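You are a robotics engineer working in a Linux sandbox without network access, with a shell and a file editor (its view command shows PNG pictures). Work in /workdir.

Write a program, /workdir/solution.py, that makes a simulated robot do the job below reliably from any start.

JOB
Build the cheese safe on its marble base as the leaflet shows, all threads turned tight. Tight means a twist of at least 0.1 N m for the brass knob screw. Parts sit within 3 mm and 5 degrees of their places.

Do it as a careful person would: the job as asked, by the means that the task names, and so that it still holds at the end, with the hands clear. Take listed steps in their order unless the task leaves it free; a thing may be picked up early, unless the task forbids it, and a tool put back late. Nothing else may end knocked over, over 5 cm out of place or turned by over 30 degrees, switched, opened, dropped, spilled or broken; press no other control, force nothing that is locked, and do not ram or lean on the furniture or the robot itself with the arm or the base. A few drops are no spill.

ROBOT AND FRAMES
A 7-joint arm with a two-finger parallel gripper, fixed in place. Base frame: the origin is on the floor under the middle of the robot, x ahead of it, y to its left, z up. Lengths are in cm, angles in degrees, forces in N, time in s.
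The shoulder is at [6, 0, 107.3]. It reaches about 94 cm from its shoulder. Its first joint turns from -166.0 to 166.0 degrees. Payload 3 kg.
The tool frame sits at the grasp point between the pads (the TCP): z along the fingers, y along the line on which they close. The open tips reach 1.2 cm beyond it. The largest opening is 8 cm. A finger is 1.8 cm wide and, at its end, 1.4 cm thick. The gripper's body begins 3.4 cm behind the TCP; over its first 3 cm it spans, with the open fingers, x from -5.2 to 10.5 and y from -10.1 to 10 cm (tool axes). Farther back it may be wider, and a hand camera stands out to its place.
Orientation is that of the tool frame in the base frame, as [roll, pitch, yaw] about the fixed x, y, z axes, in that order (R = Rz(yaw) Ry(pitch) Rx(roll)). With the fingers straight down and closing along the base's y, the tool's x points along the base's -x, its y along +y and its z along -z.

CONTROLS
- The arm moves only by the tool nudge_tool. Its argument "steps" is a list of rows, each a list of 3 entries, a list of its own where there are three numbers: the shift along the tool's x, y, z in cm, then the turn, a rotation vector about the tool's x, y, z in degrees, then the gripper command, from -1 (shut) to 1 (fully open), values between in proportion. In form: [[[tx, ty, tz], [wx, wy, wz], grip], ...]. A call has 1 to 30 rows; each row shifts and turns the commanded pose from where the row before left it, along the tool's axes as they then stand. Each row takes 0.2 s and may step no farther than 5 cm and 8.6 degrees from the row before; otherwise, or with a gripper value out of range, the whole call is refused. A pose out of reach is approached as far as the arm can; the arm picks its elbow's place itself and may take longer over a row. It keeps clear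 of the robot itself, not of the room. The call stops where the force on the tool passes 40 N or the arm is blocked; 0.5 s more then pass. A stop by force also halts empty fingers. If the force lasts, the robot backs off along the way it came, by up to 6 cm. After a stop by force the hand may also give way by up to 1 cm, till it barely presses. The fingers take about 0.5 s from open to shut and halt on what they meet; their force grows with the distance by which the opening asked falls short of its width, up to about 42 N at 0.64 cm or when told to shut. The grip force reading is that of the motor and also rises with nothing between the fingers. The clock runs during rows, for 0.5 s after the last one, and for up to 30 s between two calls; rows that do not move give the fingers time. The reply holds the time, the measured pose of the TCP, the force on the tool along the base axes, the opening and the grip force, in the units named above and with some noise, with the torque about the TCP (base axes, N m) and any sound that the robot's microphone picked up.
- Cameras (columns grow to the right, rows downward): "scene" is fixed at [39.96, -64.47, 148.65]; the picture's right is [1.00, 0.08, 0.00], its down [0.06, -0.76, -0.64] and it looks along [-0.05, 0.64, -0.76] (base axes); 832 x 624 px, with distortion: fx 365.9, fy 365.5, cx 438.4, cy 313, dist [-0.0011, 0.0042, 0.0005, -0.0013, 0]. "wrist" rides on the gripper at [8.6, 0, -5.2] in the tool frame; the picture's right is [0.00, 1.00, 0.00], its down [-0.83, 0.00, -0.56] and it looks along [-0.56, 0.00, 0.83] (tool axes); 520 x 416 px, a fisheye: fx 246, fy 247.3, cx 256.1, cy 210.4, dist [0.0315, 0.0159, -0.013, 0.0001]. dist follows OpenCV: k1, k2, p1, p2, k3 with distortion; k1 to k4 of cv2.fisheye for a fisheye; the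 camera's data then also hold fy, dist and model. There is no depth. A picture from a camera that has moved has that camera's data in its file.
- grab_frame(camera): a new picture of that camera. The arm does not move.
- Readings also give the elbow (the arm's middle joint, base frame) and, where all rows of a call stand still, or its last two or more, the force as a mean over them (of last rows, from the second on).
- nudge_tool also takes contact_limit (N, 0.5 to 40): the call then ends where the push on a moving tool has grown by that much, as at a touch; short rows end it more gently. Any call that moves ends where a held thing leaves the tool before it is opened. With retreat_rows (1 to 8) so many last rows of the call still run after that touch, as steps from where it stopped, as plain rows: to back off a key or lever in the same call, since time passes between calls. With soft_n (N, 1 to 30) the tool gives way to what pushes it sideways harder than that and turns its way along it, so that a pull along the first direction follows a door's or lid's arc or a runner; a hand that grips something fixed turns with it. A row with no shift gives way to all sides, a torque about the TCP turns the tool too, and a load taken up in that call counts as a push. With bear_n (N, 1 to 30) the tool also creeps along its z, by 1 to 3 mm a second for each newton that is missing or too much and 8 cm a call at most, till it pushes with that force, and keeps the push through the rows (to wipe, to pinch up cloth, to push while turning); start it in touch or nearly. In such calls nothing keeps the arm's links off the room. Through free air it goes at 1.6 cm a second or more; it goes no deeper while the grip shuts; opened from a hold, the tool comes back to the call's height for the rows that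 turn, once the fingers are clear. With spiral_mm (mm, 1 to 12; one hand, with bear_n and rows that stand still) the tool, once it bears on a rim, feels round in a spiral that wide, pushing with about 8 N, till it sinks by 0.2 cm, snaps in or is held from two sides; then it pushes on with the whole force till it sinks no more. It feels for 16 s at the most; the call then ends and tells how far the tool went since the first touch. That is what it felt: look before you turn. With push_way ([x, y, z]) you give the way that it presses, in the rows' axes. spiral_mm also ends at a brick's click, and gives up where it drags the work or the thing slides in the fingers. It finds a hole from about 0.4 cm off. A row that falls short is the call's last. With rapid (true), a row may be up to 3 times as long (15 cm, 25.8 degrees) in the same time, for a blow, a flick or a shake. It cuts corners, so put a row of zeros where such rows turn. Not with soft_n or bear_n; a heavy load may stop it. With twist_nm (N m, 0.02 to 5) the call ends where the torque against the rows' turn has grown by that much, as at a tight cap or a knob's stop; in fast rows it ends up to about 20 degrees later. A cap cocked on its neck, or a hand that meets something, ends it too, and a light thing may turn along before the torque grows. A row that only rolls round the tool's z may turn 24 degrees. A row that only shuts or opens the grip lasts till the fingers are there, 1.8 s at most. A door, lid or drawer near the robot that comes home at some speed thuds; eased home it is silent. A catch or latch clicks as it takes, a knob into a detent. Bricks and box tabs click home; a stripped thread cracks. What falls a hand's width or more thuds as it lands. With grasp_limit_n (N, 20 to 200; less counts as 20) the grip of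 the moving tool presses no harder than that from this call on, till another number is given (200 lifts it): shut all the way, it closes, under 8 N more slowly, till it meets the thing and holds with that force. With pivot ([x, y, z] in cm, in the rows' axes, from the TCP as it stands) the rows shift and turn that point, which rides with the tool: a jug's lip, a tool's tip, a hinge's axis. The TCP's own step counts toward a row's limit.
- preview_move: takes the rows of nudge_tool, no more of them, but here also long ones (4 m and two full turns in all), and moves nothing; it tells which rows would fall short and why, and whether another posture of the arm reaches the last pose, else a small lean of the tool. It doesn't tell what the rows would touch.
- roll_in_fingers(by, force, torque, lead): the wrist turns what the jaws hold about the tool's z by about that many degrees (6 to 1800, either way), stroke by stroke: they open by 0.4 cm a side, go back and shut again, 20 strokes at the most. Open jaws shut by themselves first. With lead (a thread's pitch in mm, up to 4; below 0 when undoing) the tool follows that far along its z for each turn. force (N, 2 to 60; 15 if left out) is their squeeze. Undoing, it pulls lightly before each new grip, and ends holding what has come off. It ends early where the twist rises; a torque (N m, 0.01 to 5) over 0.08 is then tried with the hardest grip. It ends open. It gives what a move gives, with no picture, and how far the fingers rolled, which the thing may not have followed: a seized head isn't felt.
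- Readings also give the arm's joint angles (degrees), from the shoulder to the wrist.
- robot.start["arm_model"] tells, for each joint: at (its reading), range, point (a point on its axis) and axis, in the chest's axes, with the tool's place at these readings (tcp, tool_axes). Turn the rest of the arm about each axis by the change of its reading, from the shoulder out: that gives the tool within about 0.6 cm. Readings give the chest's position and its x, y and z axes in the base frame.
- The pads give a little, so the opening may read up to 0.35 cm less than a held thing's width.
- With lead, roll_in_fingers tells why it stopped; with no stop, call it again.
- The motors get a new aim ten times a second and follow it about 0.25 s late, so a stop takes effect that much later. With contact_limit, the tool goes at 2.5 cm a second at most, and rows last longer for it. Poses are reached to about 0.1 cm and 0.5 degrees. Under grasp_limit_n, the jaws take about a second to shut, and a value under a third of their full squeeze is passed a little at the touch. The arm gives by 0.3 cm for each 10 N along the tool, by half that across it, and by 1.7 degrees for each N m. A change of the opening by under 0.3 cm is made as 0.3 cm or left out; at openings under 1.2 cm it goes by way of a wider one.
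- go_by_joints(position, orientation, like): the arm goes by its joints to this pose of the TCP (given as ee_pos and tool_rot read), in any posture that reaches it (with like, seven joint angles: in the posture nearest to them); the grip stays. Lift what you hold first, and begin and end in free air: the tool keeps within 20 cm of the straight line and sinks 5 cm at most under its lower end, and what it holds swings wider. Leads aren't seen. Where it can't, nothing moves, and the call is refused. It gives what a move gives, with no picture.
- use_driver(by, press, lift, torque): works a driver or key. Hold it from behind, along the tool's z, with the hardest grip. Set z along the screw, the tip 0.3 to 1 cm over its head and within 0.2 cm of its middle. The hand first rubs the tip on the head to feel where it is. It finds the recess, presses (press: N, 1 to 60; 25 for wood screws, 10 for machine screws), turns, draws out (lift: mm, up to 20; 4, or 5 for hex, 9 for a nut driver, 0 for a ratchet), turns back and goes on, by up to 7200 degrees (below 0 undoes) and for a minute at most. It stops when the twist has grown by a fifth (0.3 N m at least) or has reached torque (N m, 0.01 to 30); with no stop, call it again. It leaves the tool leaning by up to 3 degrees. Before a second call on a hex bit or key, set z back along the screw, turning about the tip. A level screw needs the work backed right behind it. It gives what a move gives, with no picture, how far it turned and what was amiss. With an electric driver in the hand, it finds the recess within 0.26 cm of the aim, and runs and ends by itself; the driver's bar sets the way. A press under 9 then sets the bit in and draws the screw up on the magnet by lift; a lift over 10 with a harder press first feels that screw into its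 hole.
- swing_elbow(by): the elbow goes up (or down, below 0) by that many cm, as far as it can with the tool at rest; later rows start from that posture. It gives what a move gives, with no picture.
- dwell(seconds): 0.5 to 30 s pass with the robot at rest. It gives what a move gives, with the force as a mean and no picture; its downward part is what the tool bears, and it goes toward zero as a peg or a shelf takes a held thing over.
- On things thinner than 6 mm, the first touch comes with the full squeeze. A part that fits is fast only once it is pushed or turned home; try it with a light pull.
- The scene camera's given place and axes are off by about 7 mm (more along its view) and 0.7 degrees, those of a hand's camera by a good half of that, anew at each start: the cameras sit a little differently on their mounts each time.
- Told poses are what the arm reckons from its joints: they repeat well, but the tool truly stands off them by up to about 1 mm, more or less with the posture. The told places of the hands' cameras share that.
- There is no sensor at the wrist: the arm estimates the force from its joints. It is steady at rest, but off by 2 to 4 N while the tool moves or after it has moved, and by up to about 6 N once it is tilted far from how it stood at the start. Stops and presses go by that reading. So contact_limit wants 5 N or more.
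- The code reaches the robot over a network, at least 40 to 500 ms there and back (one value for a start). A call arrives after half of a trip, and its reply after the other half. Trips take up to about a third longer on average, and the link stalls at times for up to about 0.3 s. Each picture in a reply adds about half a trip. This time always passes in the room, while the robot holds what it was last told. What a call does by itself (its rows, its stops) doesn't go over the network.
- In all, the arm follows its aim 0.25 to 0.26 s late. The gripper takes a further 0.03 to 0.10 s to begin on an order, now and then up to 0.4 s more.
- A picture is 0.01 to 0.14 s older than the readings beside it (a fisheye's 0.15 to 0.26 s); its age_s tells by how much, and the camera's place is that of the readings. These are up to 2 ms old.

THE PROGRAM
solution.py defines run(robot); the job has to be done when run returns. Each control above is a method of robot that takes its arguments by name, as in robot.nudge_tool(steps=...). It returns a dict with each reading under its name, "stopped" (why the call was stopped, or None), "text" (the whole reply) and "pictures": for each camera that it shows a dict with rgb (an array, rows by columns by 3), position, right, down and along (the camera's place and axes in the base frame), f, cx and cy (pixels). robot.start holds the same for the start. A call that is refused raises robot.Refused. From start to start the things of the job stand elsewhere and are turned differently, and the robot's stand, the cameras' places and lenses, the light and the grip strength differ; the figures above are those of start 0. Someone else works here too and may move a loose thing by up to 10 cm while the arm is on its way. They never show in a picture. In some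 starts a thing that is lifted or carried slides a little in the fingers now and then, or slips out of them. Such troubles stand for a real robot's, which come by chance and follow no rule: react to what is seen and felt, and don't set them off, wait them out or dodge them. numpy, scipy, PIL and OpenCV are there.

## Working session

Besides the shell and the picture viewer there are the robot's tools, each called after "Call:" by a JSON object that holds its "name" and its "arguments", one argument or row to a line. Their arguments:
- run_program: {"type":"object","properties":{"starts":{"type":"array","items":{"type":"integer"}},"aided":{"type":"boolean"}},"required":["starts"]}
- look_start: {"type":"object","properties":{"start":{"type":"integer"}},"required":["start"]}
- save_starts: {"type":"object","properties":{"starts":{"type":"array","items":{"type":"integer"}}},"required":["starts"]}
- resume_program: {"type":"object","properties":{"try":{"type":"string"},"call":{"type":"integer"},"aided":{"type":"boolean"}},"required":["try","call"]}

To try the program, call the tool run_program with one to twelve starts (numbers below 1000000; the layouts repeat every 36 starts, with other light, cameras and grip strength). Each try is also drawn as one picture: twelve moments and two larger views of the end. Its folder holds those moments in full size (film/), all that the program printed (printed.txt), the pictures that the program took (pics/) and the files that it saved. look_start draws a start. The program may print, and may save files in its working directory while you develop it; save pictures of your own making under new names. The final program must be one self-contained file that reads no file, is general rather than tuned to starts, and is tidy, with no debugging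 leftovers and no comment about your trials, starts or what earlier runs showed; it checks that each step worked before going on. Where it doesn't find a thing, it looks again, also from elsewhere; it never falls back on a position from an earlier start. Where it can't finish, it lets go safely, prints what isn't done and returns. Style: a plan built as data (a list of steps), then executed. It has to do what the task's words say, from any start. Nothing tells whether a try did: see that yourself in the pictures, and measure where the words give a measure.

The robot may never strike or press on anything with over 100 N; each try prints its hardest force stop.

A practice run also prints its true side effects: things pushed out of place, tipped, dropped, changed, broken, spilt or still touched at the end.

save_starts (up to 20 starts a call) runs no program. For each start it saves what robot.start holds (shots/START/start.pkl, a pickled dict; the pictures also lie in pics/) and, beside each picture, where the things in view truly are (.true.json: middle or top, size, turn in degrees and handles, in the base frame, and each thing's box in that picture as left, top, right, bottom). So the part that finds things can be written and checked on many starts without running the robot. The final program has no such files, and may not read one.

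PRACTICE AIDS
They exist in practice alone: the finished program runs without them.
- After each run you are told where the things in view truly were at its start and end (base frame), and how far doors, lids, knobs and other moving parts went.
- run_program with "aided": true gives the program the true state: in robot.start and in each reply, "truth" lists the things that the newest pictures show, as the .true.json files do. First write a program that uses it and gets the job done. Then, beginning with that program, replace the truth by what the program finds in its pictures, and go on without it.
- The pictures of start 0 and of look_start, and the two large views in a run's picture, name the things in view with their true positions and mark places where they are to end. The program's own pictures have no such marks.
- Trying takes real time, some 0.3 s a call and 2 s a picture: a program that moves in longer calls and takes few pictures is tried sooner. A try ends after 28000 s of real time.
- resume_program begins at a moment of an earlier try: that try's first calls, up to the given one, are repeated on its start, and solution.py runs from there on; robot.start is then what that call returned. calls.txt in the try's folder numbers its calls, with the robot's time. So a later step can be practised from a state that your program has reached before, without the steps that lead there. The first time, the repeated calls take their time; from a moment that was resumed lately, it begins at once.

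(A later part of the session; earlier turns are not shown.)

```bash
cd /workdir && cat src/h_hands.py | head -400
```

```text
# ---------------------------------------------------------------------------------- handling

class Handling(NamedTuple):
    """How a kind of part is held."""
    height: float       # of the grasp point over the foot of the standing part
    ledge: float        # of the surface under the fingertips over that foot
    width: float        # that the fingers read when they hold it
    opening: float      # of the fingers as they come in
    yaws: range         # the hand's possible headings in the part's frame
    tilts: tuple        # the hand's possible tilts
    play: tuple         # how much the part may shift and turn in the fingers, in the tool's axes
    pinches: tuple      # the heights at which it can be taken when it has fallen over


ANY_YAW, ANY_TILT = range(0, 360, 10), (0, 10, 15, -10, -15, -20, -24, -28, -32, -36, -40, -45)
ROUND_PLAY = (0.3, 0.1, 0.05, 0.5, 1, 0)
HANDLING = {
    "sleeve": Handling(3.3, 0.0, 2.3, 4.0, ANY_YAW, ANY_TILT, ROUND_PLAY, (2.1, 3.3)),
    "shelf": Handling(2.1, 0.6, 2.7, 4.4, ANY_YAW, ANY_TILT, ROUND_PLAY, ()),
    "post": Handling(10.5, 0.0, 2.17, 3.6, range(0, 360, 90), (0,), (0.2, 0.1, 0.04, 0.7, 1, 1), (8, 10.5, 6, 3)),
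    "panel": Handling(9.8, 0.0, 0.55, 2.2, range(180, 181), (0,), (0.2, 0.03, 0.04, 0.3, 0.7, 0.3), ()),
    "roof": Handling(2.55, ROOF_PLATE, 4.27, 6.4, ANY_YAW, ANY_TILT, (0.2, 0.1, 0.04, 0.3, 0.7, 1), ()),
    "knob": Handling(1.6, 0.0, 3.3, 5.0, ANY_YAW, ANY_TILT, ROUND_PLAY, (0.9,)),
    "screw": Handling(2.75, 1.3, 0.9, 2.4, range(0, 360, 5), (10, -10), (0.15, 0.05, 0.03, 0, 0, 0), (1.45, 0.6)),
    "driver": Handling(17.7, 0.0, 3.15, 5.0, range(90, 360, 180), (0,), (0.1, 0.05, 0.04, 0.7, 1, 0), (16.5, 18)),
}
# The turns that leave a part as it was.
SYMMETRIES = {"sleeve": [UPSIDE_DOWN], "post": [UPSIDE_DOWN], "panel": [turn(180 * axis) for axis in (X, Y, Z)]}
TOPPLES = {"knob": 98, "screw": 122}       # leans from which a part falls onto its side
# Where on the pads a fallen part may be pinched, in the tool's frame.
PADS = [np.array([x, 0, z]) for x in (0, -0.35, 0.35, -0.62, 0.62) for z in (0, 0.45, 0.75, 0.92)]
ROUGH_OPENING = 3.0     # takes in the screw at any angle
HOLDER_HIGH = {"stand": SLAB, "rack": RACK_HIGH, "block": BLOCK_HIGH}
STEEPEST, STEEPEST_SHUT = np.cos(np.radians(72)), 0.72      # the fingers' least dip; the most of their shutting
SCOOP_TILT, PAD_STEP = 38, np.array([0, OPEN / 2 + 0.42, -1.15])
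SLID_IN_FINGERS = grid(x=(1.0, 0.1), z=(2.0, 0.1), ry=(10, 1)) - (0, 0, 1.5, 0, 0, 0)
SPUN_IN_FINGERS = grid(x=(0.45, 0.15), z=(0.72, 0.12), ry=(7.5, 1.5), rz=(10, 1)) - (0, 0, 0.6, 0, 0, 0)
LEANT_IN_HOLE, LEANT_IN_SLOT = grid(rx=(5, 0.4), ry=(5, 0.4)), grid(rx=(5, 0.25))
# Where the hand holds a panel over the posts, in the base's frame.
OVER_SIDES = [SOCKET * toward(yaw) + (POST_TOP + PANEL_HIGH + 0.5) * Z for yaw in range(0, 360, 90)]
DRIVER_OUT = [(HANDLING["driver"].height + BLOCK_HIGH + 0.4) * Z]     # the same for the lifted screwdriver, in its own
# The grasps by which a thing can be slid over the table, and the width that the fingers read.
BY_ROD = [Pose((ROD_TOP - 1.6) * Z, pointing(yaw, tilt)) for yaw in ANY_YAW for tilt in (0, 15, 30)], 1.3
BY_HUB = [Pose((ROOF_SEAT + HANDLING["roof"].height) * Z, pointing(yaw)) for yaw in ANY_YAW], HANDLING["roof"].width
BY_BLOCK = [Pose((0, -4.3, 4.0), pointing(yaw, sign * tilt))
            for yaw, sign in ((90, 1), (-90, -1)) for tilt in range(0, 46, 5)], 5.9
# Sideways offsets that are tried in turn when a part does not go in.
OFFSETS = [0.1 * np.array([x, y, 0]) for x, y in ((0, 0), (0, 0), (0, 1), (0, -1), (1, 0), (-1, 0), (1, 1), (-1, -1),
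                                                  (1, -1), (-1, 1), (0, 2), (0, -2), (2, 0), (-2, 0))]


class Seat(NamedTuple):
    """Where a part can be put. A lift is the part's height over that place."""
    carrier: Thing      # None for the table
    place: Pose
    mouth: float        # the lift at which it enters
    drop: float = 0.0   # the highest lift at which it may be let go

    def pose(self, lift=0.0):
        return (self.carrier.pose @ self.place if self.carrier else self.place).raised(lift)

    def lift_of(self, part):
        return part.pose.p[2] - self.pose().p[2]

    def turned(self, step):
        """The seat with the part turned about its axis by each multiple of the step."""
        return [self._replace(place=self.place @ Pose(R=turn(yaw * Z))) for yaw in range(0, 360, step)]


def poses_of(part):
    """Poses that describe a part equally well: upright ones if there are any, else with a level y axis if it is round."""
    poses = [turned_about_middle(part.shape, part.pose, R) for R in [np.eye(3)] + SYMMETRIES.get(part.kind, [])]
    if any(pose.lean < 15 for pose in poses) or part.kind not in SPINLESS:
        return [pose for pose in poses if pose.lean < 15] or poses
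    return [pose @ Pose(R=turn((heading(pose.R[2]) + spin) * Z))
            for pose in poses for spin in ((0,) if pose.lean < 170 else (0, 30, 60))]


def lies_flat(pose):
    """Whether a panel's faces are too level for the fingers to shut on them."""
    return abs(pose.R[2, 1]) > STEEPEST_SHUT


def tipped_up(pose, short=0.0):
    """A flat panel, tipped up about its lower long edge to where it can be pinched, or so many degrees less."""
    side = -np.sign(pose.R[2, 1])
    rise = max(0.0, 90 - SCOOP_TILT - short - heading((abs(pose.R[2, 1]), pose.R[2, 2])))
    return pose @ Pose(0.3 * side * Y, turn(rise * side * X)) @ Pose(-0.3 * side * Y)


def scoop(pose, grasp):
    """The poses by which the step behind one finger's pad gets under a flat panel's edge and lifts it.

    The finger presses on a little as it rises, to keep the edge on the step. Shutting does the last 18 degrees.
    """
    R, ahead = tipped_up(pose).R @ grasp.R, -unit(pose.R[:, 2] * (1, 1, 0))
    step = R @ (PAD_STEP * (1, -np.sign(R[2, 1]), 1))
    edges = [tipped_up(pose, short)((grasp.p[0], -0.3 * np.sign(pose.R[2, 1]), PANEL_HIGH)) for short in (90, 38, 28, 18)]
    way = [Pose(edge - step + 0.15 * (edge[2] - edges[0][2]) * ahead, R) for edge in edges]
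    beside = way[0].shifted(-2.4 * ahead)
    return [beside.raised(4.5), beside] + way


def panel_grasps(pose):
    """Grasps along the upper long edge of a fallen panel. The camera sees it best from beyond its end."""
    flat = lies_flat(pose)
    for x, tilt in product((0, 1.5, 3, 4.2, 5.2, -1.5, -3, -5.2), (0,) if flat else range(-70, 71, 10)):
        grasp = Pose((x, 0, PANEL_HIGH - 0.7), pointing(180, tilt))
        down = -((tipped_up(pose) if flat else pose) @ grasp).R[2, 2]
        if down > STEEPEST and pose.R[2, 2] > -0.3:
            yield 0.4 * (1 - down) + (0.08 if flat else 0.02) * abs(x) + 0.2 * (x < 0) + 0.004 * abs(tilt), grasp


def grasps_of(part, pose):
    """The ways to hold a part that is at a pose, each as a cost and the tool's pose in the part's frame."""
    rule = HANDLING[part.kind]
    if part.kind == "panel" and part.fallen:
        yield from panel_grasps(pose)
    elif pose.lean < 15 or not rule.pinches:
        deepest = 0.4 * (part.kind == "screw" and part.fallen)      # it may stand free, on its tip
        for tilt, yaw, deeper in product(rule.tilts, rule.yaws, {0, deepest}):
            tips = TIP * np.cos(np.radians(tilt)) + FINGER_HALF * np.sin(np.radians(abs(tilt)))
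            height = max(rule.height, rule.ledge + tips + 0.12) - deeper
            yield 0.006 * abs(tilt) + deepest - deeper, Pose(height * Z, pointing(yaw, tilt))
    else:
        for R in (pointing(yaw, tilt) for yaw in range(0, 360, 90) for tilt in range(-180, 180, 5)):
            _, slope, down = -pose.R[2] @ R
            if down > STEEPEST and abs(slope) < STEEPEST_SHUT:
                for (rank, height), pad in product(enumerate(rule.pinches), PADS):
                    yield 0.4 * (1 - down) + 0.05 * rank + 0.2 * pad @ pad, Pose(height * Z - R @ pad, R)


class Push(NamedTuple):
    """A straight push with the shut fingers."""
    cost: float
    start: Pose         # of the tool
    shift: np.ndarray
    end: Pose           # of the part


def laid_flat(part, pose, level):
    """A lying part's pose once it has come to rest on a level."""
    up = pose.R[:, 1 if part.kind == "panel" else np.abs(pose.R[2]).argmax()]
    flat = turned_about_middle(part.shape, pose, pose.R.T @ swing(up * np.sign(up[2]), Z) @ pose.R)
    return flat.raised(level - flat(part.shape.cloud)[:, 2].min())


class Pusher:
    """Foresees where pushes along a lying part's own axes would take it."""

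    RUN_UP, LENGTHS = 0.8, np.arange(0, 36, 0.5)

    def __init__(self, part, scene):
        self.part, self.relief, cloud = part, Relief(scene, 0), part.shape.cloud
        self.near, self.firm = self.relief.widened(1.25), self.relief.widened(-1.5)
        self.core = np.unique(np.clip(cloud, cloud.min(0) + 0.29, cloud.max(0) - 0.29).round(1), axis=0)
        self.hand = hand_cloud(0)[hand_cloud(0)[:, 2] > -6] - TIP * Z

    def pushes(self, pose):
        """All pushes from a pose."""
        halves, round_ = np.ptp(self.part.shape.cloud, axis=0) / 2, self.part.kind in SPINLESS + ("driver",)
        if round_ and abs(pose.R[2, 2]) > 0.96:
            ways = [(toward(yaw), halves[0]) for yaw in range(0, 360, 30)]
        else:
            ways = [(sign * pose.R[:, index], halves[index]) for index in ((2,) if round_ else range(3))
                    for sign in (1, -1) if abs(pose.R[2, index]) < 0.42 and np.ptp(self.core[:, index]) > 0.1]
        for axis, half in ways:
            yield from self.along(pose, axis, half)

    def along(self, pose, axis, half):
        ahead, middle, core = unit(axis * (1, 1, 0)), pose(self.part.shape.middle), pose(self.core)
        rear, shifts = middle - half * axis, self.LENGTHS[:, None] * ahead
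        rear[2] = max(rear[2], self.relief.at(rear + 0.3 * ahead) + 0.3)
        bodies = core + (shifts + self.LENGTHS[:, None] * max(axis[2], 0) * Z)[:, None]
        levels = self.relief.at(bodies).max(1)
        firm = (self.firm.at(middle + shifts) > levels - 0.1) & (levels > 0)
        open_way = np.logical_and.accumulate(self.relief.gap(bodies) > min(0, self.relief.gap(core)) - 0.05)
        open_way[2:] &= np.logical_and.accumulate(levels > levels[0] - 0.5)[:-2]    # it drops away from the fingers
        propped = (abs(axis[2]) < 0.09) & ~firm[0] & (self.LENGTHS < 7) & (levels > levels[0] - 0.1)
        costs = 8 + self.LENGTHS + 0.5 * np.cumsum(self.near.gap(bodies) < 0)
        left = open_way & (firm | propped) & (self.LENGTHS > 0)
        for lean, yaw in product((0, 13, 26), (0, 180, 90, 270)):
            R = turn(-lean * toward(azimuth(rear) + 90)) @ pointing(heading(ahead) + yaw)
            nose = R @ turn(yaw * Z) @ -X * (1.4 if yaw % 180 else FINGER_HALF)
            tip = (rear - nose - self.RUN_UP * ahead) * (1, 1, 0)
            if not left.any() or spare_roll(Pose(tip, R)) < 25:
                continue
            tips = tip + np.vstack([[0 * ahead], shifts[1:] + self.RUN_UP * ahead])
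            heights = np.maximum.accumulate(0.2 - self.relief.gap(self.hand @ R.T + tips[:, None]))
            radii = np.linalg.norm((tips - SHOULDER)[:, :2], axis=1)
            can = np.logical_and.accumulate((heights + nose[2] < rear[2] + 0.05) & (radii > 30) & (radii < 79 + 0.3 * lean))
            for i in np.flatnonzero(left & can):
                moved, start = pose.shifted(shifts[i]), tip + max(heights[i], rear[2] - 1) * Z - TIP * R[:, 2]
                yield Push(costs[i] + 2 * (yaw % 180 > 0) + 0.1 * lean, Pose(start, R), tips[i] - tip,
                           laid_flat(self.part, moved, levels[i]) if firm[i] else moved)
            left &= ~can

    def looks_free(self, pose):
        """Whether a finger could get under a panel's long edge, or down on both sides of another part."""
        if self.part.kind == "panel":
            spots = pose([(x, 0, z) for x in range(-5, 6, 2) for z in (-0.6, PANEL_HIGH + 0.6)])
            return (spots[:, 2] - self.near.at(spots)).max() > 2.2
        spots = pose(self.part.shape.middle) + 2.5 * np.array([X, Y, -X, -Y])
        return self.near.gap(spots) > 0 and self.firm.at(spots).min() > 0

    def search(self, pose, possible):
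        """Where runs of pushes lead, the cheapest first, as (first push, pose). The first push has to be possible."""
        order, seen, expanded = count(), set(), set()
        queue = sorted((push.cost, next(order), push, push.end) for push in self.pushes(pose) if possible(push))
        while queue and len(expanded) < 500:
            cost, _, first, end = heappop(queue)
            fine, coarse = (tuple(np.round((end.p - pose.p) / step)) for step in (0.5, 2.5))
            if fine not in seen and self.looks_free(end):
                yield first, end
            for push in self.pushes(end) if coarse not in expanded else ():
                heappush(queue, (cost + push.cost, next(order), first, push.end))
            seen.add(fine)
            expanded.add(coarse)


class Hands:
    """Taking parts and putting them in."""

    def __init__(self, bench):
        self.arm, self.bench = bench.arm, bench
        self.goals = self.bound_for = None      # the seats that the part in hand may go to, and the chosen one
        self.mishaps = 0                        # since that part was taken

    @property
    def held(self):
        return next(iter(self.bench.load(self.arm)), None)

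    def see(self, thing, station):
        """Looks at a thing from over a station, and finds it again if it was moved."""
        for _ in range(3):
            view = self.bench.look_from(station())
            if self.bench.confirm(thing.ground, view):
                return view
            self.bench.find_again(thing.ground)
        raise Trouble(f"the {thing.ground.kind} could not be measured")

    # Choosing a grasp

    def tip_gap(self, tools, opening, others):
        """How far the fingertips stay from the table and from the other things."""
        corners = rectangle(2 * FINGER_HALF, opening) + rectangle(2 * FINGER_HALF, opening + 2.8)
        tips = np.vstack([tool([(x, y, TIP) for x, y in corners]) for tool in tools])
        return min(self.bench.table_gap(tips), -others.depths(tips).max())

    def ease(self, tools, opening, others, floor=-np.inf):
        """How comfortably the arm comes down through the poses: 1 with room to spare, below 0 where it can't.

        It looks no further once the result is below the floor.
        """
        bench = self.bench

        def measures():
            for tool in tools[::-1]:
                yield 4 * bench.table_gap(tool(finger_cloud(opening)))
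                yield bench.table_gap(tool(BODY_CLOUD))
                yield min(spare_reach(tool) / 1.3, spare_bend(tool) / 3, spare_roll(tool) / 12)
                yield wrist_of(tool)[2] - LINK_RADIUS - 1 - bench.table_z
            yield 4 * self.tip_gap(tools, opening, others)
            for tool in tools[::-1] + [within_reach(tools[0].raised(7))]:
                yield clearance(tool, opening, others.cloud) / 1.5

        ease = 1.0
        for measure in measures():
            ease = min(ease, measure)
            if ease < floor:
                break
        return ease

    def way_in(self, part, pose, grasp):
        """The fingers' opening and the poses by which they come to a grasp on a part that is at a pose."""
        tool, opening = pose @ grasp, HANDLING[part.kind].opening
        if part.kind == "screw" and not part.fallen:
            return opening, [tool.shifted(3 * part.carrier.pose.R @ -Y + 2 * Z), tool]
        if part.kind == "panel" and lies_flat(pose):
            return OPEN, scoop(pose, grasp)
        return opening, [tool.varied([0, 0, -4.5, 0, 0, 0]), tool]

    def best_seat(self, part, grasp, seats, others, floor=-np.inf):
        """The easiest of the seats to reach with a grasp, with its ease; None if all are below the floor."""
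        best = floor, None
        for seat in seats:
            up = seat.place.R[2] @ grasp.R
            if -up[2] > STEEPEST - 0.1 and abs(up[1]) < 0.2:
                tools = [seat.pose(lift) @ grasp for lift in (seat.mouth + 0.5, seat.drop)]
                cost = 0.0002 * abs(wrist_roll(tools[0])) + 0.003 * seat.place.lean * (part.kind == "screw")
                ease = self.ease(tools, HANDLING[part.kind].opening, others, best[0] + cost) - cost
                best = max(best, (ease, seat), key=by_first)
        return best

    def best_grasp(self, part, seats, least, doubt=0.0):
        """The best way to take a part to one of the seats: its ease, the part's pose and the grasp from that pose.

        The doubt is taken off the ease of getting to the part.
        """
        others = self.bench.surroundings(part)
        in_holder = part.kind == "screw" and not part.fallen
        beside = self.bench.surroundings(part, part.carrier) if in_holder else others
        ups = np.array([seat.place.R[2] for seat in seats])
        options = [(cost + 0.0002 * abs(wrist_roll(pose @ grasp)), pose, grasp) for pose in poses_of(part)
                   for cost, grasp in grasps_of(part, pose) if (-ups @ grasp.R[:, 2]).max() > STEEPEST]
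        merit, best = -np.inf, (least, None, None)
        for cost, pose, grasp in sorted(options, key=by_first):
            floor = max(least, merit + cost)
            if floor > 0.98:
                break
            opening, way = self.way_in(part, pose, grasp)
            ease = self.ease(way, opening, beside, floor + doubt) - doubt
            if pose.lean >= 15 and part.kind not in ("shelf", "roof") and ease > floor:
                ease = min(ease, clearance(grasp, opening, part.shape.cloud) / 0.6)
            if ease > floor:
                ease = min(ease, self.best_seat(part, grasp, seats, others, floor)[0])
            if ease > floor:
                merit, best = ease - cost, (ease, pose, grasp)
        return best

    def rests(self, part):
        """Where a part can be set down upright."""
        if part.kind == "panel":
            taken = [panel.place.p[:2] for panel in self.bench.load(part.home.carrier) if panel is not part]
            return [seat for slot in SLOTS if all(norm(slot - at) > 2 for at in taken)
                    for seat in part.home._replace(place=Pose((*slot, SEAT))).turned(180)]
        if part.kind == "screw":        # let go along one of the rack's slots, it comes to hang by its head
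            heads = [self.bench.one("rack").pose @ Pose((x, y, RACK_HIGH + 0.5), turn(yaw * Z) @ turn(dip * Y))
                     for dip in (0, 35, 55, 75, 90) for yaw in (0, 180) for x in (0, -3.5, 3.5) for _, y in SLOTS]
            return [seat for head in heads for seat in Seat(None, head @ Pose(-1.45 * Z), 1.3, 0.5).turned(90)]
        if part.kind == "driver":
            return part.home.turned(30)
        return [seat for spot in self.bench.free_spots(part) for seat in Seat(None, Pose(spot), 0.7).turned(30)]

    def beds(self, part):
        """Where a fallen part can be laid down, or left to topple, so that a slanting hand gets at its top."""
        others, rule, beds = self.bench.surroundings(part), HANDLING[part.kind], []
        for spot, yaw in product(self.bench.free_spots(part) if rule.pinches else (), range(0, 360, 30)):
            tools = [Pose(spot + 2.5 * Z + 0.4 * rule.pinches[0] * toward(yaw), pointing(yaw + flip, tilt))
                     for flip, tilt in ((180, 38), (0, -45))]
            if max(self.ease([tool], rule.opening, others, 0.6) for tool in tools) > 0.6:
                for lean in (90, TOPPLES[part.kind]) if part.kind in TOPPLES and part.pose.lean > 130 else (90,):
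                    R = turn(yaw * Z) @ turn(lean * Y)
                    bed = Pose(spot - R @ part.shape.middle, R)
                    beds += Seat(None, bed.raised(spot[2] - bed(part.shape.cloud)[:, 2].min()), 0.7).turned(90)
        return beds

    def options(self, part, seats):
        """Where a part could be taken, the best first: the given seats, or places from which to take it anew."""
        over = part.fallen and 15 < part.pose.lean < (165 if part.kind in SYMMETRIES else 181)
        if not (over and part.kind in ("post", "screw")):
            yield seats
        if part.fallen:
            yield self.rests(part)
        if over:
            yield self.beds(part)

    def plan(self, part, seats):
        """A grasp for the best of the options, which become the goals; None if there is none."""
        for least in (0.2, 0.0) if part.fallen else (-0.4,):
            for goals in filter(None, self.options(part, seats)):
                ease, pose, grasp = self.best_grasp(part, goals, least)
                if grasp:
                    dbg("grasp", part.kind, "yaw", hand_yaw(grasp.R), "tilt", tilt_of(grasp), (ease, tilt_of(pose @ grasp), pose.lean), grasp.p, "to", goals[0].carrier and goals[0].carrier.kind, goals[0].place.lean)
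                    part.pose, self.goals = pose, goals
                    return grasp
        return None

    # Pushing a part to where it can be taken

    def best_push(self, part, seats):
        """The first of the pushes that take a part to where it can be grasped; None if there are none."""
        others, was = self.bench.surroundings(part), poses_of(part)[0]

        def possible(push):
            way = [push.start.shifted(share * push.shift) for share in (0, 0.5, 1)]
            return self.ease(way, 0, others, 0.15) > 0.15

        try:
            ends, tried = Pusher(part, self.bench.scene(part)).search(was, possible), []
            for push, part.pose in islice(ends, 300):
                if part.kind != "panel" and any(norm(part.pose.p - p) < 1.5 + 0.3 * len(tried) for p in [was.p] + tried):
                    continue
                tried.append(part.pose.p)
                if any(self.best_grasp(part, goals, 0.1, 0.45)[2] for goals in filter(None, self.options(part, seats))):
                    dbg("push", part.kind, push.shift, "from", was(part.shape.middle), "toward", part.pose(part.shape.middle), push.start.p)
                    return push
        finally:
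            part.pose = was
        return None

    def dislodge(self, part, seats):
        """Does one thing toward getting at a fallen part, and looks where it then lies."""
        if part.kind == "screw" and (tool := self.rough_pinch(part)):
            self.fish_out(part, tool)
        elif push := self.best_push(part, seats):
            self.shove(part, push)
        else:
            self.give_room(part)
```

```bash
cd /workdir && sed -n 401,780p src/h_hands.py
```

```text
        self.arm.grip(OPEN)
        part.lost = not self.bench.examine(part)
        if part.lost:
            raise Trouble(f"the {part.kind} went astray")

    def shove(self, part, push):
        """Pushes a part once. A long push toward the table's edge stops short, for a look."""
        arm, bench = self.arm, self.bench
        wary = norm(push.shift) > 8 and bench.from_edge(push.end(part.shape.middle)) < 5
        shift = push.shift - 4 * wary * unit(push.shift)
        arm.grip(0)
        bench.fly(push.start)
        arm.creep(push.start)
        arm.feel(push.start.shifted(shift), 9, 0.5)
        part.pose = push.end.shifted((arm.pose.p - push.start.p - push.shift) * (1, 1, 0))
        arm.move(arm.aim.shifted(-0.6 * unit(shift)))
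        arm.lift(5, 9)

    def give_room(self, part):
        """Slides the safe, or the screwdriver's block if that is nearer, away from a fallen part."""
        base, block, driver = map(self.bench.one, ("base", "block", "driver"))

        def gap(thing):
            cloud = thing.pose.inverse()(part.pose(part.shape.cloud))[:, :2]
            return np.linalg.norm(np.maximum(np.abs(cloud) - thing.shape.cloud[:, :2].max(0), 0), axis=1).mean()

        def away(thing, needed, most, *hold):
            return 0.3 < gap(thing) < 14 and self.make_way(
                thing, lambda: (14 - gap(thing)) / 4 + max(0.0, lack_of_reach(needed())), most, *hold)

        if not (gap(block) + 2 < gap(base) and driver.carrier is block and
                away(block, lambda: driver.pose(DRIVER_OUT), 9, *BY_BLOCK) or
                away(base, lambda: base.pose(OVER_SIDES), 12, *(BY_HUB if self.bench.roofed(base) else BY_ROD),
                     *self.bench.load(base))):
            part.hemmed_in = True
            raise Trouble(f"the hand cannot get at the {part.kind}")

    def rough_pinch(self, part):
        """A pose at which the fingers get round the screw, at whatever angle to it; None if there is none."""
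        others, middle, best = self.bench.surroundings(part), part.pose(part.shape.middle), (0.0, None)
        for tilt, yaw, pad in product((0, 15, -15, 30, -30, -45), ANY_YAW, PADS):
            tool = Pose(middle, pointing(yaw, tilt)) @ Pose(-pad)
            if self.tip_gap([tool], ROUGH_OPENING, others) > best[0] / 4:
                ease = self.ease([tool @ Pose(-4.5 * Z), tool], ROUGH_OPENING, others, best[0])
                best = max(best, (min(ease, 0.5) - 0.002 * abs(tilt) - 0.1 * abs(pad[0]), tool), key=by_first)
        dbg("rough", best[0], best[1] and tilt_of(best[1]))
        return best[1]

    def fish_out(self, part, tool):
        """Pinches a part at a pose of the tool, and lets it go where there is room."""
        arm, before = self.arm, tool @ Pose(-4.5 * Z)
        arm.grip(ROUGH_OPENING)
        self.bench.fly(before)
        arm.creep(before)
        arm.move(before)
        self.pinch(part, tool)
        part.hand_to(arm)
        arm.creep(before)
        self.put_away(part)

    def put_away(self, part):
        """Lowers a part onto free table, however it is held, and lets go."""
        arm, spot = self.arm, next(self.bench.free_spots(part))
        lowest = min(part.pose(part.shape.cloud)[:, 2].min(), arm.pose(finger_cloud(0))[:, 2].min())
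        tool = Pose(spot + (arm.pose.p[2] - lowest) * Z, turn((azimuth(spot) - azimuth(arm.aim.p)) * Z) @ arm.aim.R)
        self.bench.fly(tool)
        arm.feel(tool.raised(-0.5), 7, 0.3)
        arm.grip(max(ROUGH_OPENING, HANDLING[part.kind].opening))
        part.hand_to(None)
        part.fallen = True
        arm.lift(6, 9)

    # Taking a part

    def come_near(self, part, seats):
        """Brings the open hand close to a part, measuring it on the way, and returns the grasp."""
        arm, bench = self.arm, self.bench
        for _ in range(8):
            grasp, planned = self.plan(part, seats), part.pose
            if not grasp:
                if not part.fallen:
                    break
                self.dislodge(part, seats)
                continue
            opening = self.way_in(part, part.pose, grasp)[0]
            arm.grip(opening if part.kind == "screw" else min(OPEN, opening + 2))

            def before():
                return self.way_in(part, part.pose, grasp)[1][0]

            views = [self.see(part, before)]
            if planned.gap(part.pose)[0] < 1.0 and planned.gap(part.pose)[1] < 10:
                arm.creep(before())
                views.append(arm.picture())
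                if bench.confirm(part.ground, views[-1], 0.2):
                    if part.kind == "panel" and not part.fallen:
                        part.pose = bench.fit(part, views, (0.1, 0.03, 0.02, 1, 0, 0.3), moves=LEANT_IN_SLOT).pose
                    if part.kind == "post" and not part.fallen:
                        bench.fit_lean(part, views)
                    if part.colours is None:
                        bench.learn_colours(part, views)
                    if planned.gap(part.pose)[1] < 4 or part.kind != "post":
                        return grasp
        raise Trouble(f"the hand cannot get at the {part.kind} or at its place")

    def pinch(self, part, tool):
        """Shuts the fingers at a pose. Where their tips come close over something, they feel for it first."""
        arm, others = self.arm, self.bench.surroundings(part)
        deeper = tool.raised(-0.4 if part.kind == "screw" else -0.2)
        if self.tip_gap([deeper], arm.opening, others) < 0:
            arm.creep(tool.raised(0.5))
            arm.move(tool if arm.feel(tool.raised(-0.75), pace=0.1) else arm.aim.raised(0.1))
        else:
            arm.creep(tool)
        arm.grip(0)

    def scoop_up(self, beside, *way):
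        """Gets a finger under a flat panel, then lifts and shuts in one go, before the panel can slide away."""
        arm = self.arm
        arm.creep(beside.raised(0.6))
        over = 0.0 if arm.feel(beside, 7, 0.15) else arm.pose.p[2] - beside.p[2] + 0.08
        arm.move(beside.raised(over))
        arm.creep(way[0].raised(over), 12)
        arm.go(through([station_of(pose.raised(over)) for pose in way], 1.2), opening=0)

    def pick(self, part, seats):
        """Takes a part in such a way that it can go into one of the seats, or come nearer to that."""
        arm, rule, holder = self.arm, HANDLING[part.kind], part.carrier
        if holder and not part.home:
            part.home = Seat(holder, part.place, HOLDER_HIGH[holder.kind] - part.place.p[2])
        grasp = self.come_near(part, seats)
        opening, (before, *way, tool) = self.way_in(part, part.pose, grasp)
        arm.grip(opening)
        arm.move(before)
        if way:
            self.scoop_up(*way, tool)
        else:
            self.pinch(part, tool)
        dbg("width", part.kind, arm.width)
        if not rule.width - (0.5 if part.fallen else 0.25) < arm.width < rule.width + 0.25:
            arm.grip(opening)
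            arm.creep(tool.varied([0, 0, -3, 0, 0, 0]) if way else before)
            part.lost = part.fallen
            raise Trouble(f"the fingers missed the {part.kind}")
        # The shutting fingers centre the part between them and square it up.
        miss = Pose() if way else tool.inverse() @ arm.pose
        part.place = (grasp @ Pose(miss.p * (1, 0, 1), turn(turn_of(miss.R) * Y))).inverse()
        part.carrier, self.bound_for, self.mishaps = arm, None, 0
        if part.kind == "post" and 3 < min(part.pose.lean, 180 - part.pose.lean) < 45:      # it may stick in a pit
            arm.creep(arm.aim.shifted(2.3 * part.pose.R[:, 2] * np.sign(part.pose.R[2, 2])), 15)
        elif holder or part.fallen:
            arm.lift(part.home.mouth + 0.9 if holder else 2)
        if part.kind == "screw" and holder:
            arm.creep(arm.aim.shifted(before.p - tool.p), 15)

    def measure_hold(self, part, view):
        """Measures how a part sits in the fingers."""
        if self.arm.width < 0.25:
            raise Trouble(f"the {part.kind} is no longer in the fingers")
        view.blockers, grasp, cloud = [], part.place.inverse(), part.shape.cloud
        odd = part.fallen and tilt_of(grasp) > 16
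        shape = (FALLEN_SHAPES if odd else HELD_SHAPES)[part.kind]
        play = (0.15, 0.04, 0.15, 0.5, 2, 0) if odd else HANDLING[part.kind].play
        pinch = part.pose(np.clip(grasp.p, cloud.min(0) + 0.2, cloud.max(0) - 0.2))
        level = Pose(pinch, turn((heading(view.tool.R[:, 1]) - 90) * Z))
        if part.kind == "screw":
            fit = fit_pose([view], shape, part.pose, play, level, reaches=(3, 2, 1.5))
        else:
            overlap = max(part.pose(cloud)[:, 2].max() - view.tool.p[2] + 1.5, 0)
            fit = fit_pose([view], shape, part.pose, play, level, SLID_IN_FINGERS[SLID_IN_FINGERS[:, 2] > -overlap])
        if part.kind == "roof" and fit.quality < 0.8:
            fit = fit_pose([view], shape, part.pose, (0.1, 0.1, 0.1, 0.3, 0.7, 1), level, SPUN_IN_FINGERS)
        dbg_fit(part.kind, [view], shape, part.pose, fit, "held")
        if fit.quality > 0.45:
            part.pose = fit.pose

    # Putting it in

    def lookout(self, part, carrier, tool):
        """A pose near the tool's from which the carrier would show past the part in the fingers, and how well."""
        view, shape, ahead = self.arm.last_view, self.bench.outline_of(carrier), toward(hand_yaw(tool.R))
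        poses = [within_reach(tool.shifted(by * ahead)) for by in range(3, 22, 2)]
        counts = [len(view.imagined(pose, [(part.shape, pose @ part.place)]).sight(shape, carrier.pose)[0])
                  for pose in poses]
        return max(zip(poses, counts), key=lambda entry: min(entry[1], 90) - norm(entry[0].p - tool.p))

    def release_lift(self, part, seat):
        """The least lift at which the hand is still clear of what is around a seat."""
        others, opening, lift = self.bench.surroundings(part), HANDLING[part.kind].opening, seat.drop
        while lift > 0.05 and self.ease([seat.pose(lift - 0.1) @ part.place.inverse()], opening, others, 0.45) > 0.45:
            lift -= 0.1
        return lift

    def insert(self, part):
        """Brings the held part over one of its goals, lowers it until it is in, and lets go."""
        arm, bench = self.arm, self.bench
        seat = self.bound_for = self.best_seat(part, part.place.inverse(), self.goals, bench.surroundings(part))[1]
        if seat is None:
            raise Trouble(f"the {part.kind} has turned in the fingers")
        carrier, in_sight = seat.carrier, seat.carrier and part.kind != "roof"

        def tool(lift, offset=np.zeros(3)):
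            return seat.pose(lift).shifted(turn(seat.pose().yaw * Z) @ offset) @ part.place.inverse()

        if in_sight:
            view = self.see(carrier, lambda: tool(seat.mouth))
        else:
            if carrier and self.lookout(part, carrier, tool(seat.mouth + 6.8))[1] > 60:
                self.see(carrier, lambda: self.lookout(part, carrier, tool(seat.mouth + 6.8))[0])
            view = bench.look_from(tool(seat.mouth))
        self.measure_hold(part, view)
        bench.fly(tool(seat.mouth))
        arm.creep(tool(seat.mouth + 0.5))
        for offset in OFFSETS:
            view = arm.picture()
            self.measure_hold(part, view)
            if in_sight and not bench.confirm(carrier, view, 0.15):
                raise Trouble(f"the {carrier.kind} is not under the {part.kind}")
            arm.move(tool(seat.mouth + 0.3, offset))
            if not arm.feel(tool(seat.mouth - 0.6, offset), 7, 0.15):
                dbg("stuck", part.kind, offset, seat.pose(seat.mouth).inverse()(part.pose.p))
                if not carrier:
                    return self.let_go(part, seat)
                if part.kind == "knob" and seat.lift_of(part) > seat.mouth - 0.42:
                    arm.feel_round(9)
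                    offset = seat.pose().inverse()(part.pose.p) * (1, 1, 0)
                    dbg("spiral", offset, seat.lift_of(part))
            if seat.lift_of(part) < seat.mouth - 0.42:
                release = self.release_lift(part, seat)
                arm.feel(tool(release if release > 0.05 else -0.35, offset), 9 if carrier else 6, 0.4 if carrier else 0.15)
                dbg("down", part.kind, offset, release, seat.lift_of(part) - release)
                if seat.lift_of(part) < release + 0.25 or not carrier:
                    return self.let_go(part, seat)
            arm.creep(arm.aim.raised(seat.mouth + 0.5 - seat.lift_of(part)), 20)
        raise Trouble(f"the {part.kind} does not go in")

    def let_go(self, part, seat):
        """Leaves a part in its seat. It counts as lost unless it is then seen there."""
        arm = self.arm
        arm.grip(HANDLING[part.kind].opening)
        part.place, part.carrier, part.fallen = seat.place, seat.carrier, not seat.carrier
        arm.lift(6, 9)
        if part.fallen:
            arm.grip(OPEN)
            part.lost = not self.bench.examine(part)
        elif part.kind != "screw":
            part.lost = not self.sits(part, arm.picture())

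    def sits(self, part, view):
        """Whether a picture shows a part at its place."""
        if part.kind == "screw":
            head = part.pose(np.c_[patch(0.4), np.full(len(patch(0.4)), SCREW_HIGH - 0.1)])
            sign = Clues([view], self.bench.scene(part), part).at(head).mean()
            dbg("screw colour", sign)
            return sign > 0.15
        if part.kind == "driver":
            return self.bench.fit(part, [view], (0.1, 0.1, 0.1, 0.7, 0.7, 0), frame=part.pose.raised(2),
                                  moves=LEANT_IN_HOLE).quality > 0.45
        fit = self.bench.fit(part, [view], (0.08, 0.08, 0.15, 0, 0, 0))
        return fit.quality > 0.5 and abs(fit.x[2]) < 0.3

    def transfer(self, part, seats):
        """Gets a part into one of the seats, by way of resting places where one grasp won't do."""
        for _ in range(5):
            if part.lost:
                self.retrieve(part)
            if part.carrier is seats[0].carrier:
                return
            if part is not self.held:
                self.pick(part, seats)
            self.insert(part)
        raise Trouble(f"the {part.kind} did not get to its place")

    def touch(self, point, R):
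        """The height over the table at which the shut fingertips meet something at a point."""
        arm, tool = self.arm, Pose(point + TIP * Z, R)
        arm.grip(0)
        arm.creep(tool.raised(1.5))
        arm.feel(tool.raised(-0.6), 7, 0.15)
        height = arm.pose.p[2] - TIP - self.bench.table_z
        arm.move(arm.aim.raised(2))
        return height

    # After a mishap

    def recover(self):
        """Gets the hand clear. A part that it still holds is kept the first time, and set down the next."""
        arm, part = self.arm, self.held
        arm.grip(0 if part else min(OPEN, max(arm.opening, arm.width + 1.5)))
        if part and arm.width < 0.25:
            part.hand_to(None)
            part.lost = True
        arm.lift(2.5, 20)
        self.mishaps += 1
        if self.held and self.mishaps > 1:
            self.set_down(part)

    def set_down(self, part):
        self.goals = self.rests(part)
        self.insert(part)

    def retrieve(self, part):
        """Finds a part that got away: in its seat, back in its holder or wherever it fell."""
        arm, bench = self.arm, self.bench
        part.hand_to(None)
        fell = part.pose
        bench.fly(arm.aim)
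        arm.grip(OPEN)
        for seat in (self.bound_for, part.home):
            if seat and seat.carrier and norm((seat.pose().p - fell.p)[:2]) < 3:
                view = self.see(seat.carrier, lambda: Pose(seat.pose().p, pointing(azimuth(fell.p))))
                part.place, part.carrier = seat.place, seat.carrier
                if self.sits(part, view):
                    part.lost = part.fallen = False
                    return
                part.place, part.carrier = fell, None
        bench.trace(part)
        if part.kind == "screw":
            rack = bench.one("rack")
            self.see(rack, lambda: Pose(rack.pose.p, pointing(azimuth(rack.pose.p))))

    # Bringing things within reach

    def make_way(self, holder, lack, most, *hold):
        """If lack() is above zero, slides a holder over free table, by so much at the most, to where it is not.

        Tells whether it was slid.
        """
        bench, was = self.bench, holder.pose
        if lack() <= 0:
            return False
        cloud, half = bench.surroundings(holder, *bench.load(holder)).cloud, holder.shape.cloud[:, :2].max(0)

        def merit(shift):
            beyond = [np.abs(was.shifted(share * shift).inverse()(cloud)[:, :2]) - half for share in (0.3, 0.65, 1)]
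            corners = was.shifted(shift)([(x, y, 0) for x, y in rectangle(*2 * half)])
            room = min(1.5, min(map(bench.from_edge, corners)) + 1, *(b.max(1).min() for b in beyond))
            if room < 0:
                return -np.inf
            holder.pose = was.shifted(shift)
            return room - 0.1 * norm(shift) - 3 * max(lack() + 0.5, 0)

        shift = max([np.zeros(3)] + [length * toward(angle) for length in np.linspace(most / 9, most, 9)
                                     for angle in range(0, 360, 15)], key=merit)
        dbg("make way", holder.kind, shift, merit(shift), lack())
        holder.pose = was
        if shift.any():
            self.slide(holder, shift, *hold)
        return shift.any()

    def slide(self, holder, shift, grasps, width, *gripped):
        """Slides a holder over the table by one of the grasps, given in its frame."""
        arm, bench, opening = self.arm, self.bench, min(OPEN, width + 2)
        others = bench.surroundings(holder, *gripped)

        def merit(grasp):
            tool = holder.pose @ grasp
            return (min(self.ease([tool], opening, others), spare_reach(tool.shifted(shift)))
                    - 0.002 * abs(wrist_roll(tool)) - 0.004 * tilt_of(tool))

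        grasp = max(grasps, key=merit)
        dbg("slide", holder.kind, shift, merit(grasp), tilt_of(grasp))
        arm.grip(opening)
        self.see(holder, lambda: holder.pose @ grasp)
        arm.creep(within_reach((holder.pose @ grasp).raised(4), 0.3))
        arm.creep(holder.pose @ grasp)
        arm.grip(0)
        start = arm.pose.p
        if abs(arm.width - width) < 0.3:
            arm.feel(arm.aim.shifted(shift), 30, 0.25)
        arm.grip(opening)
        moved = (arm.pose.p - start) * (1, 1, 0)
        holder.pose, holder.slid = holder.pose.shifted(moved), holder.slid + moved
        arm.lift(5, 9)
        self.see(holder, lambda: holder.pose @ grasp)
```

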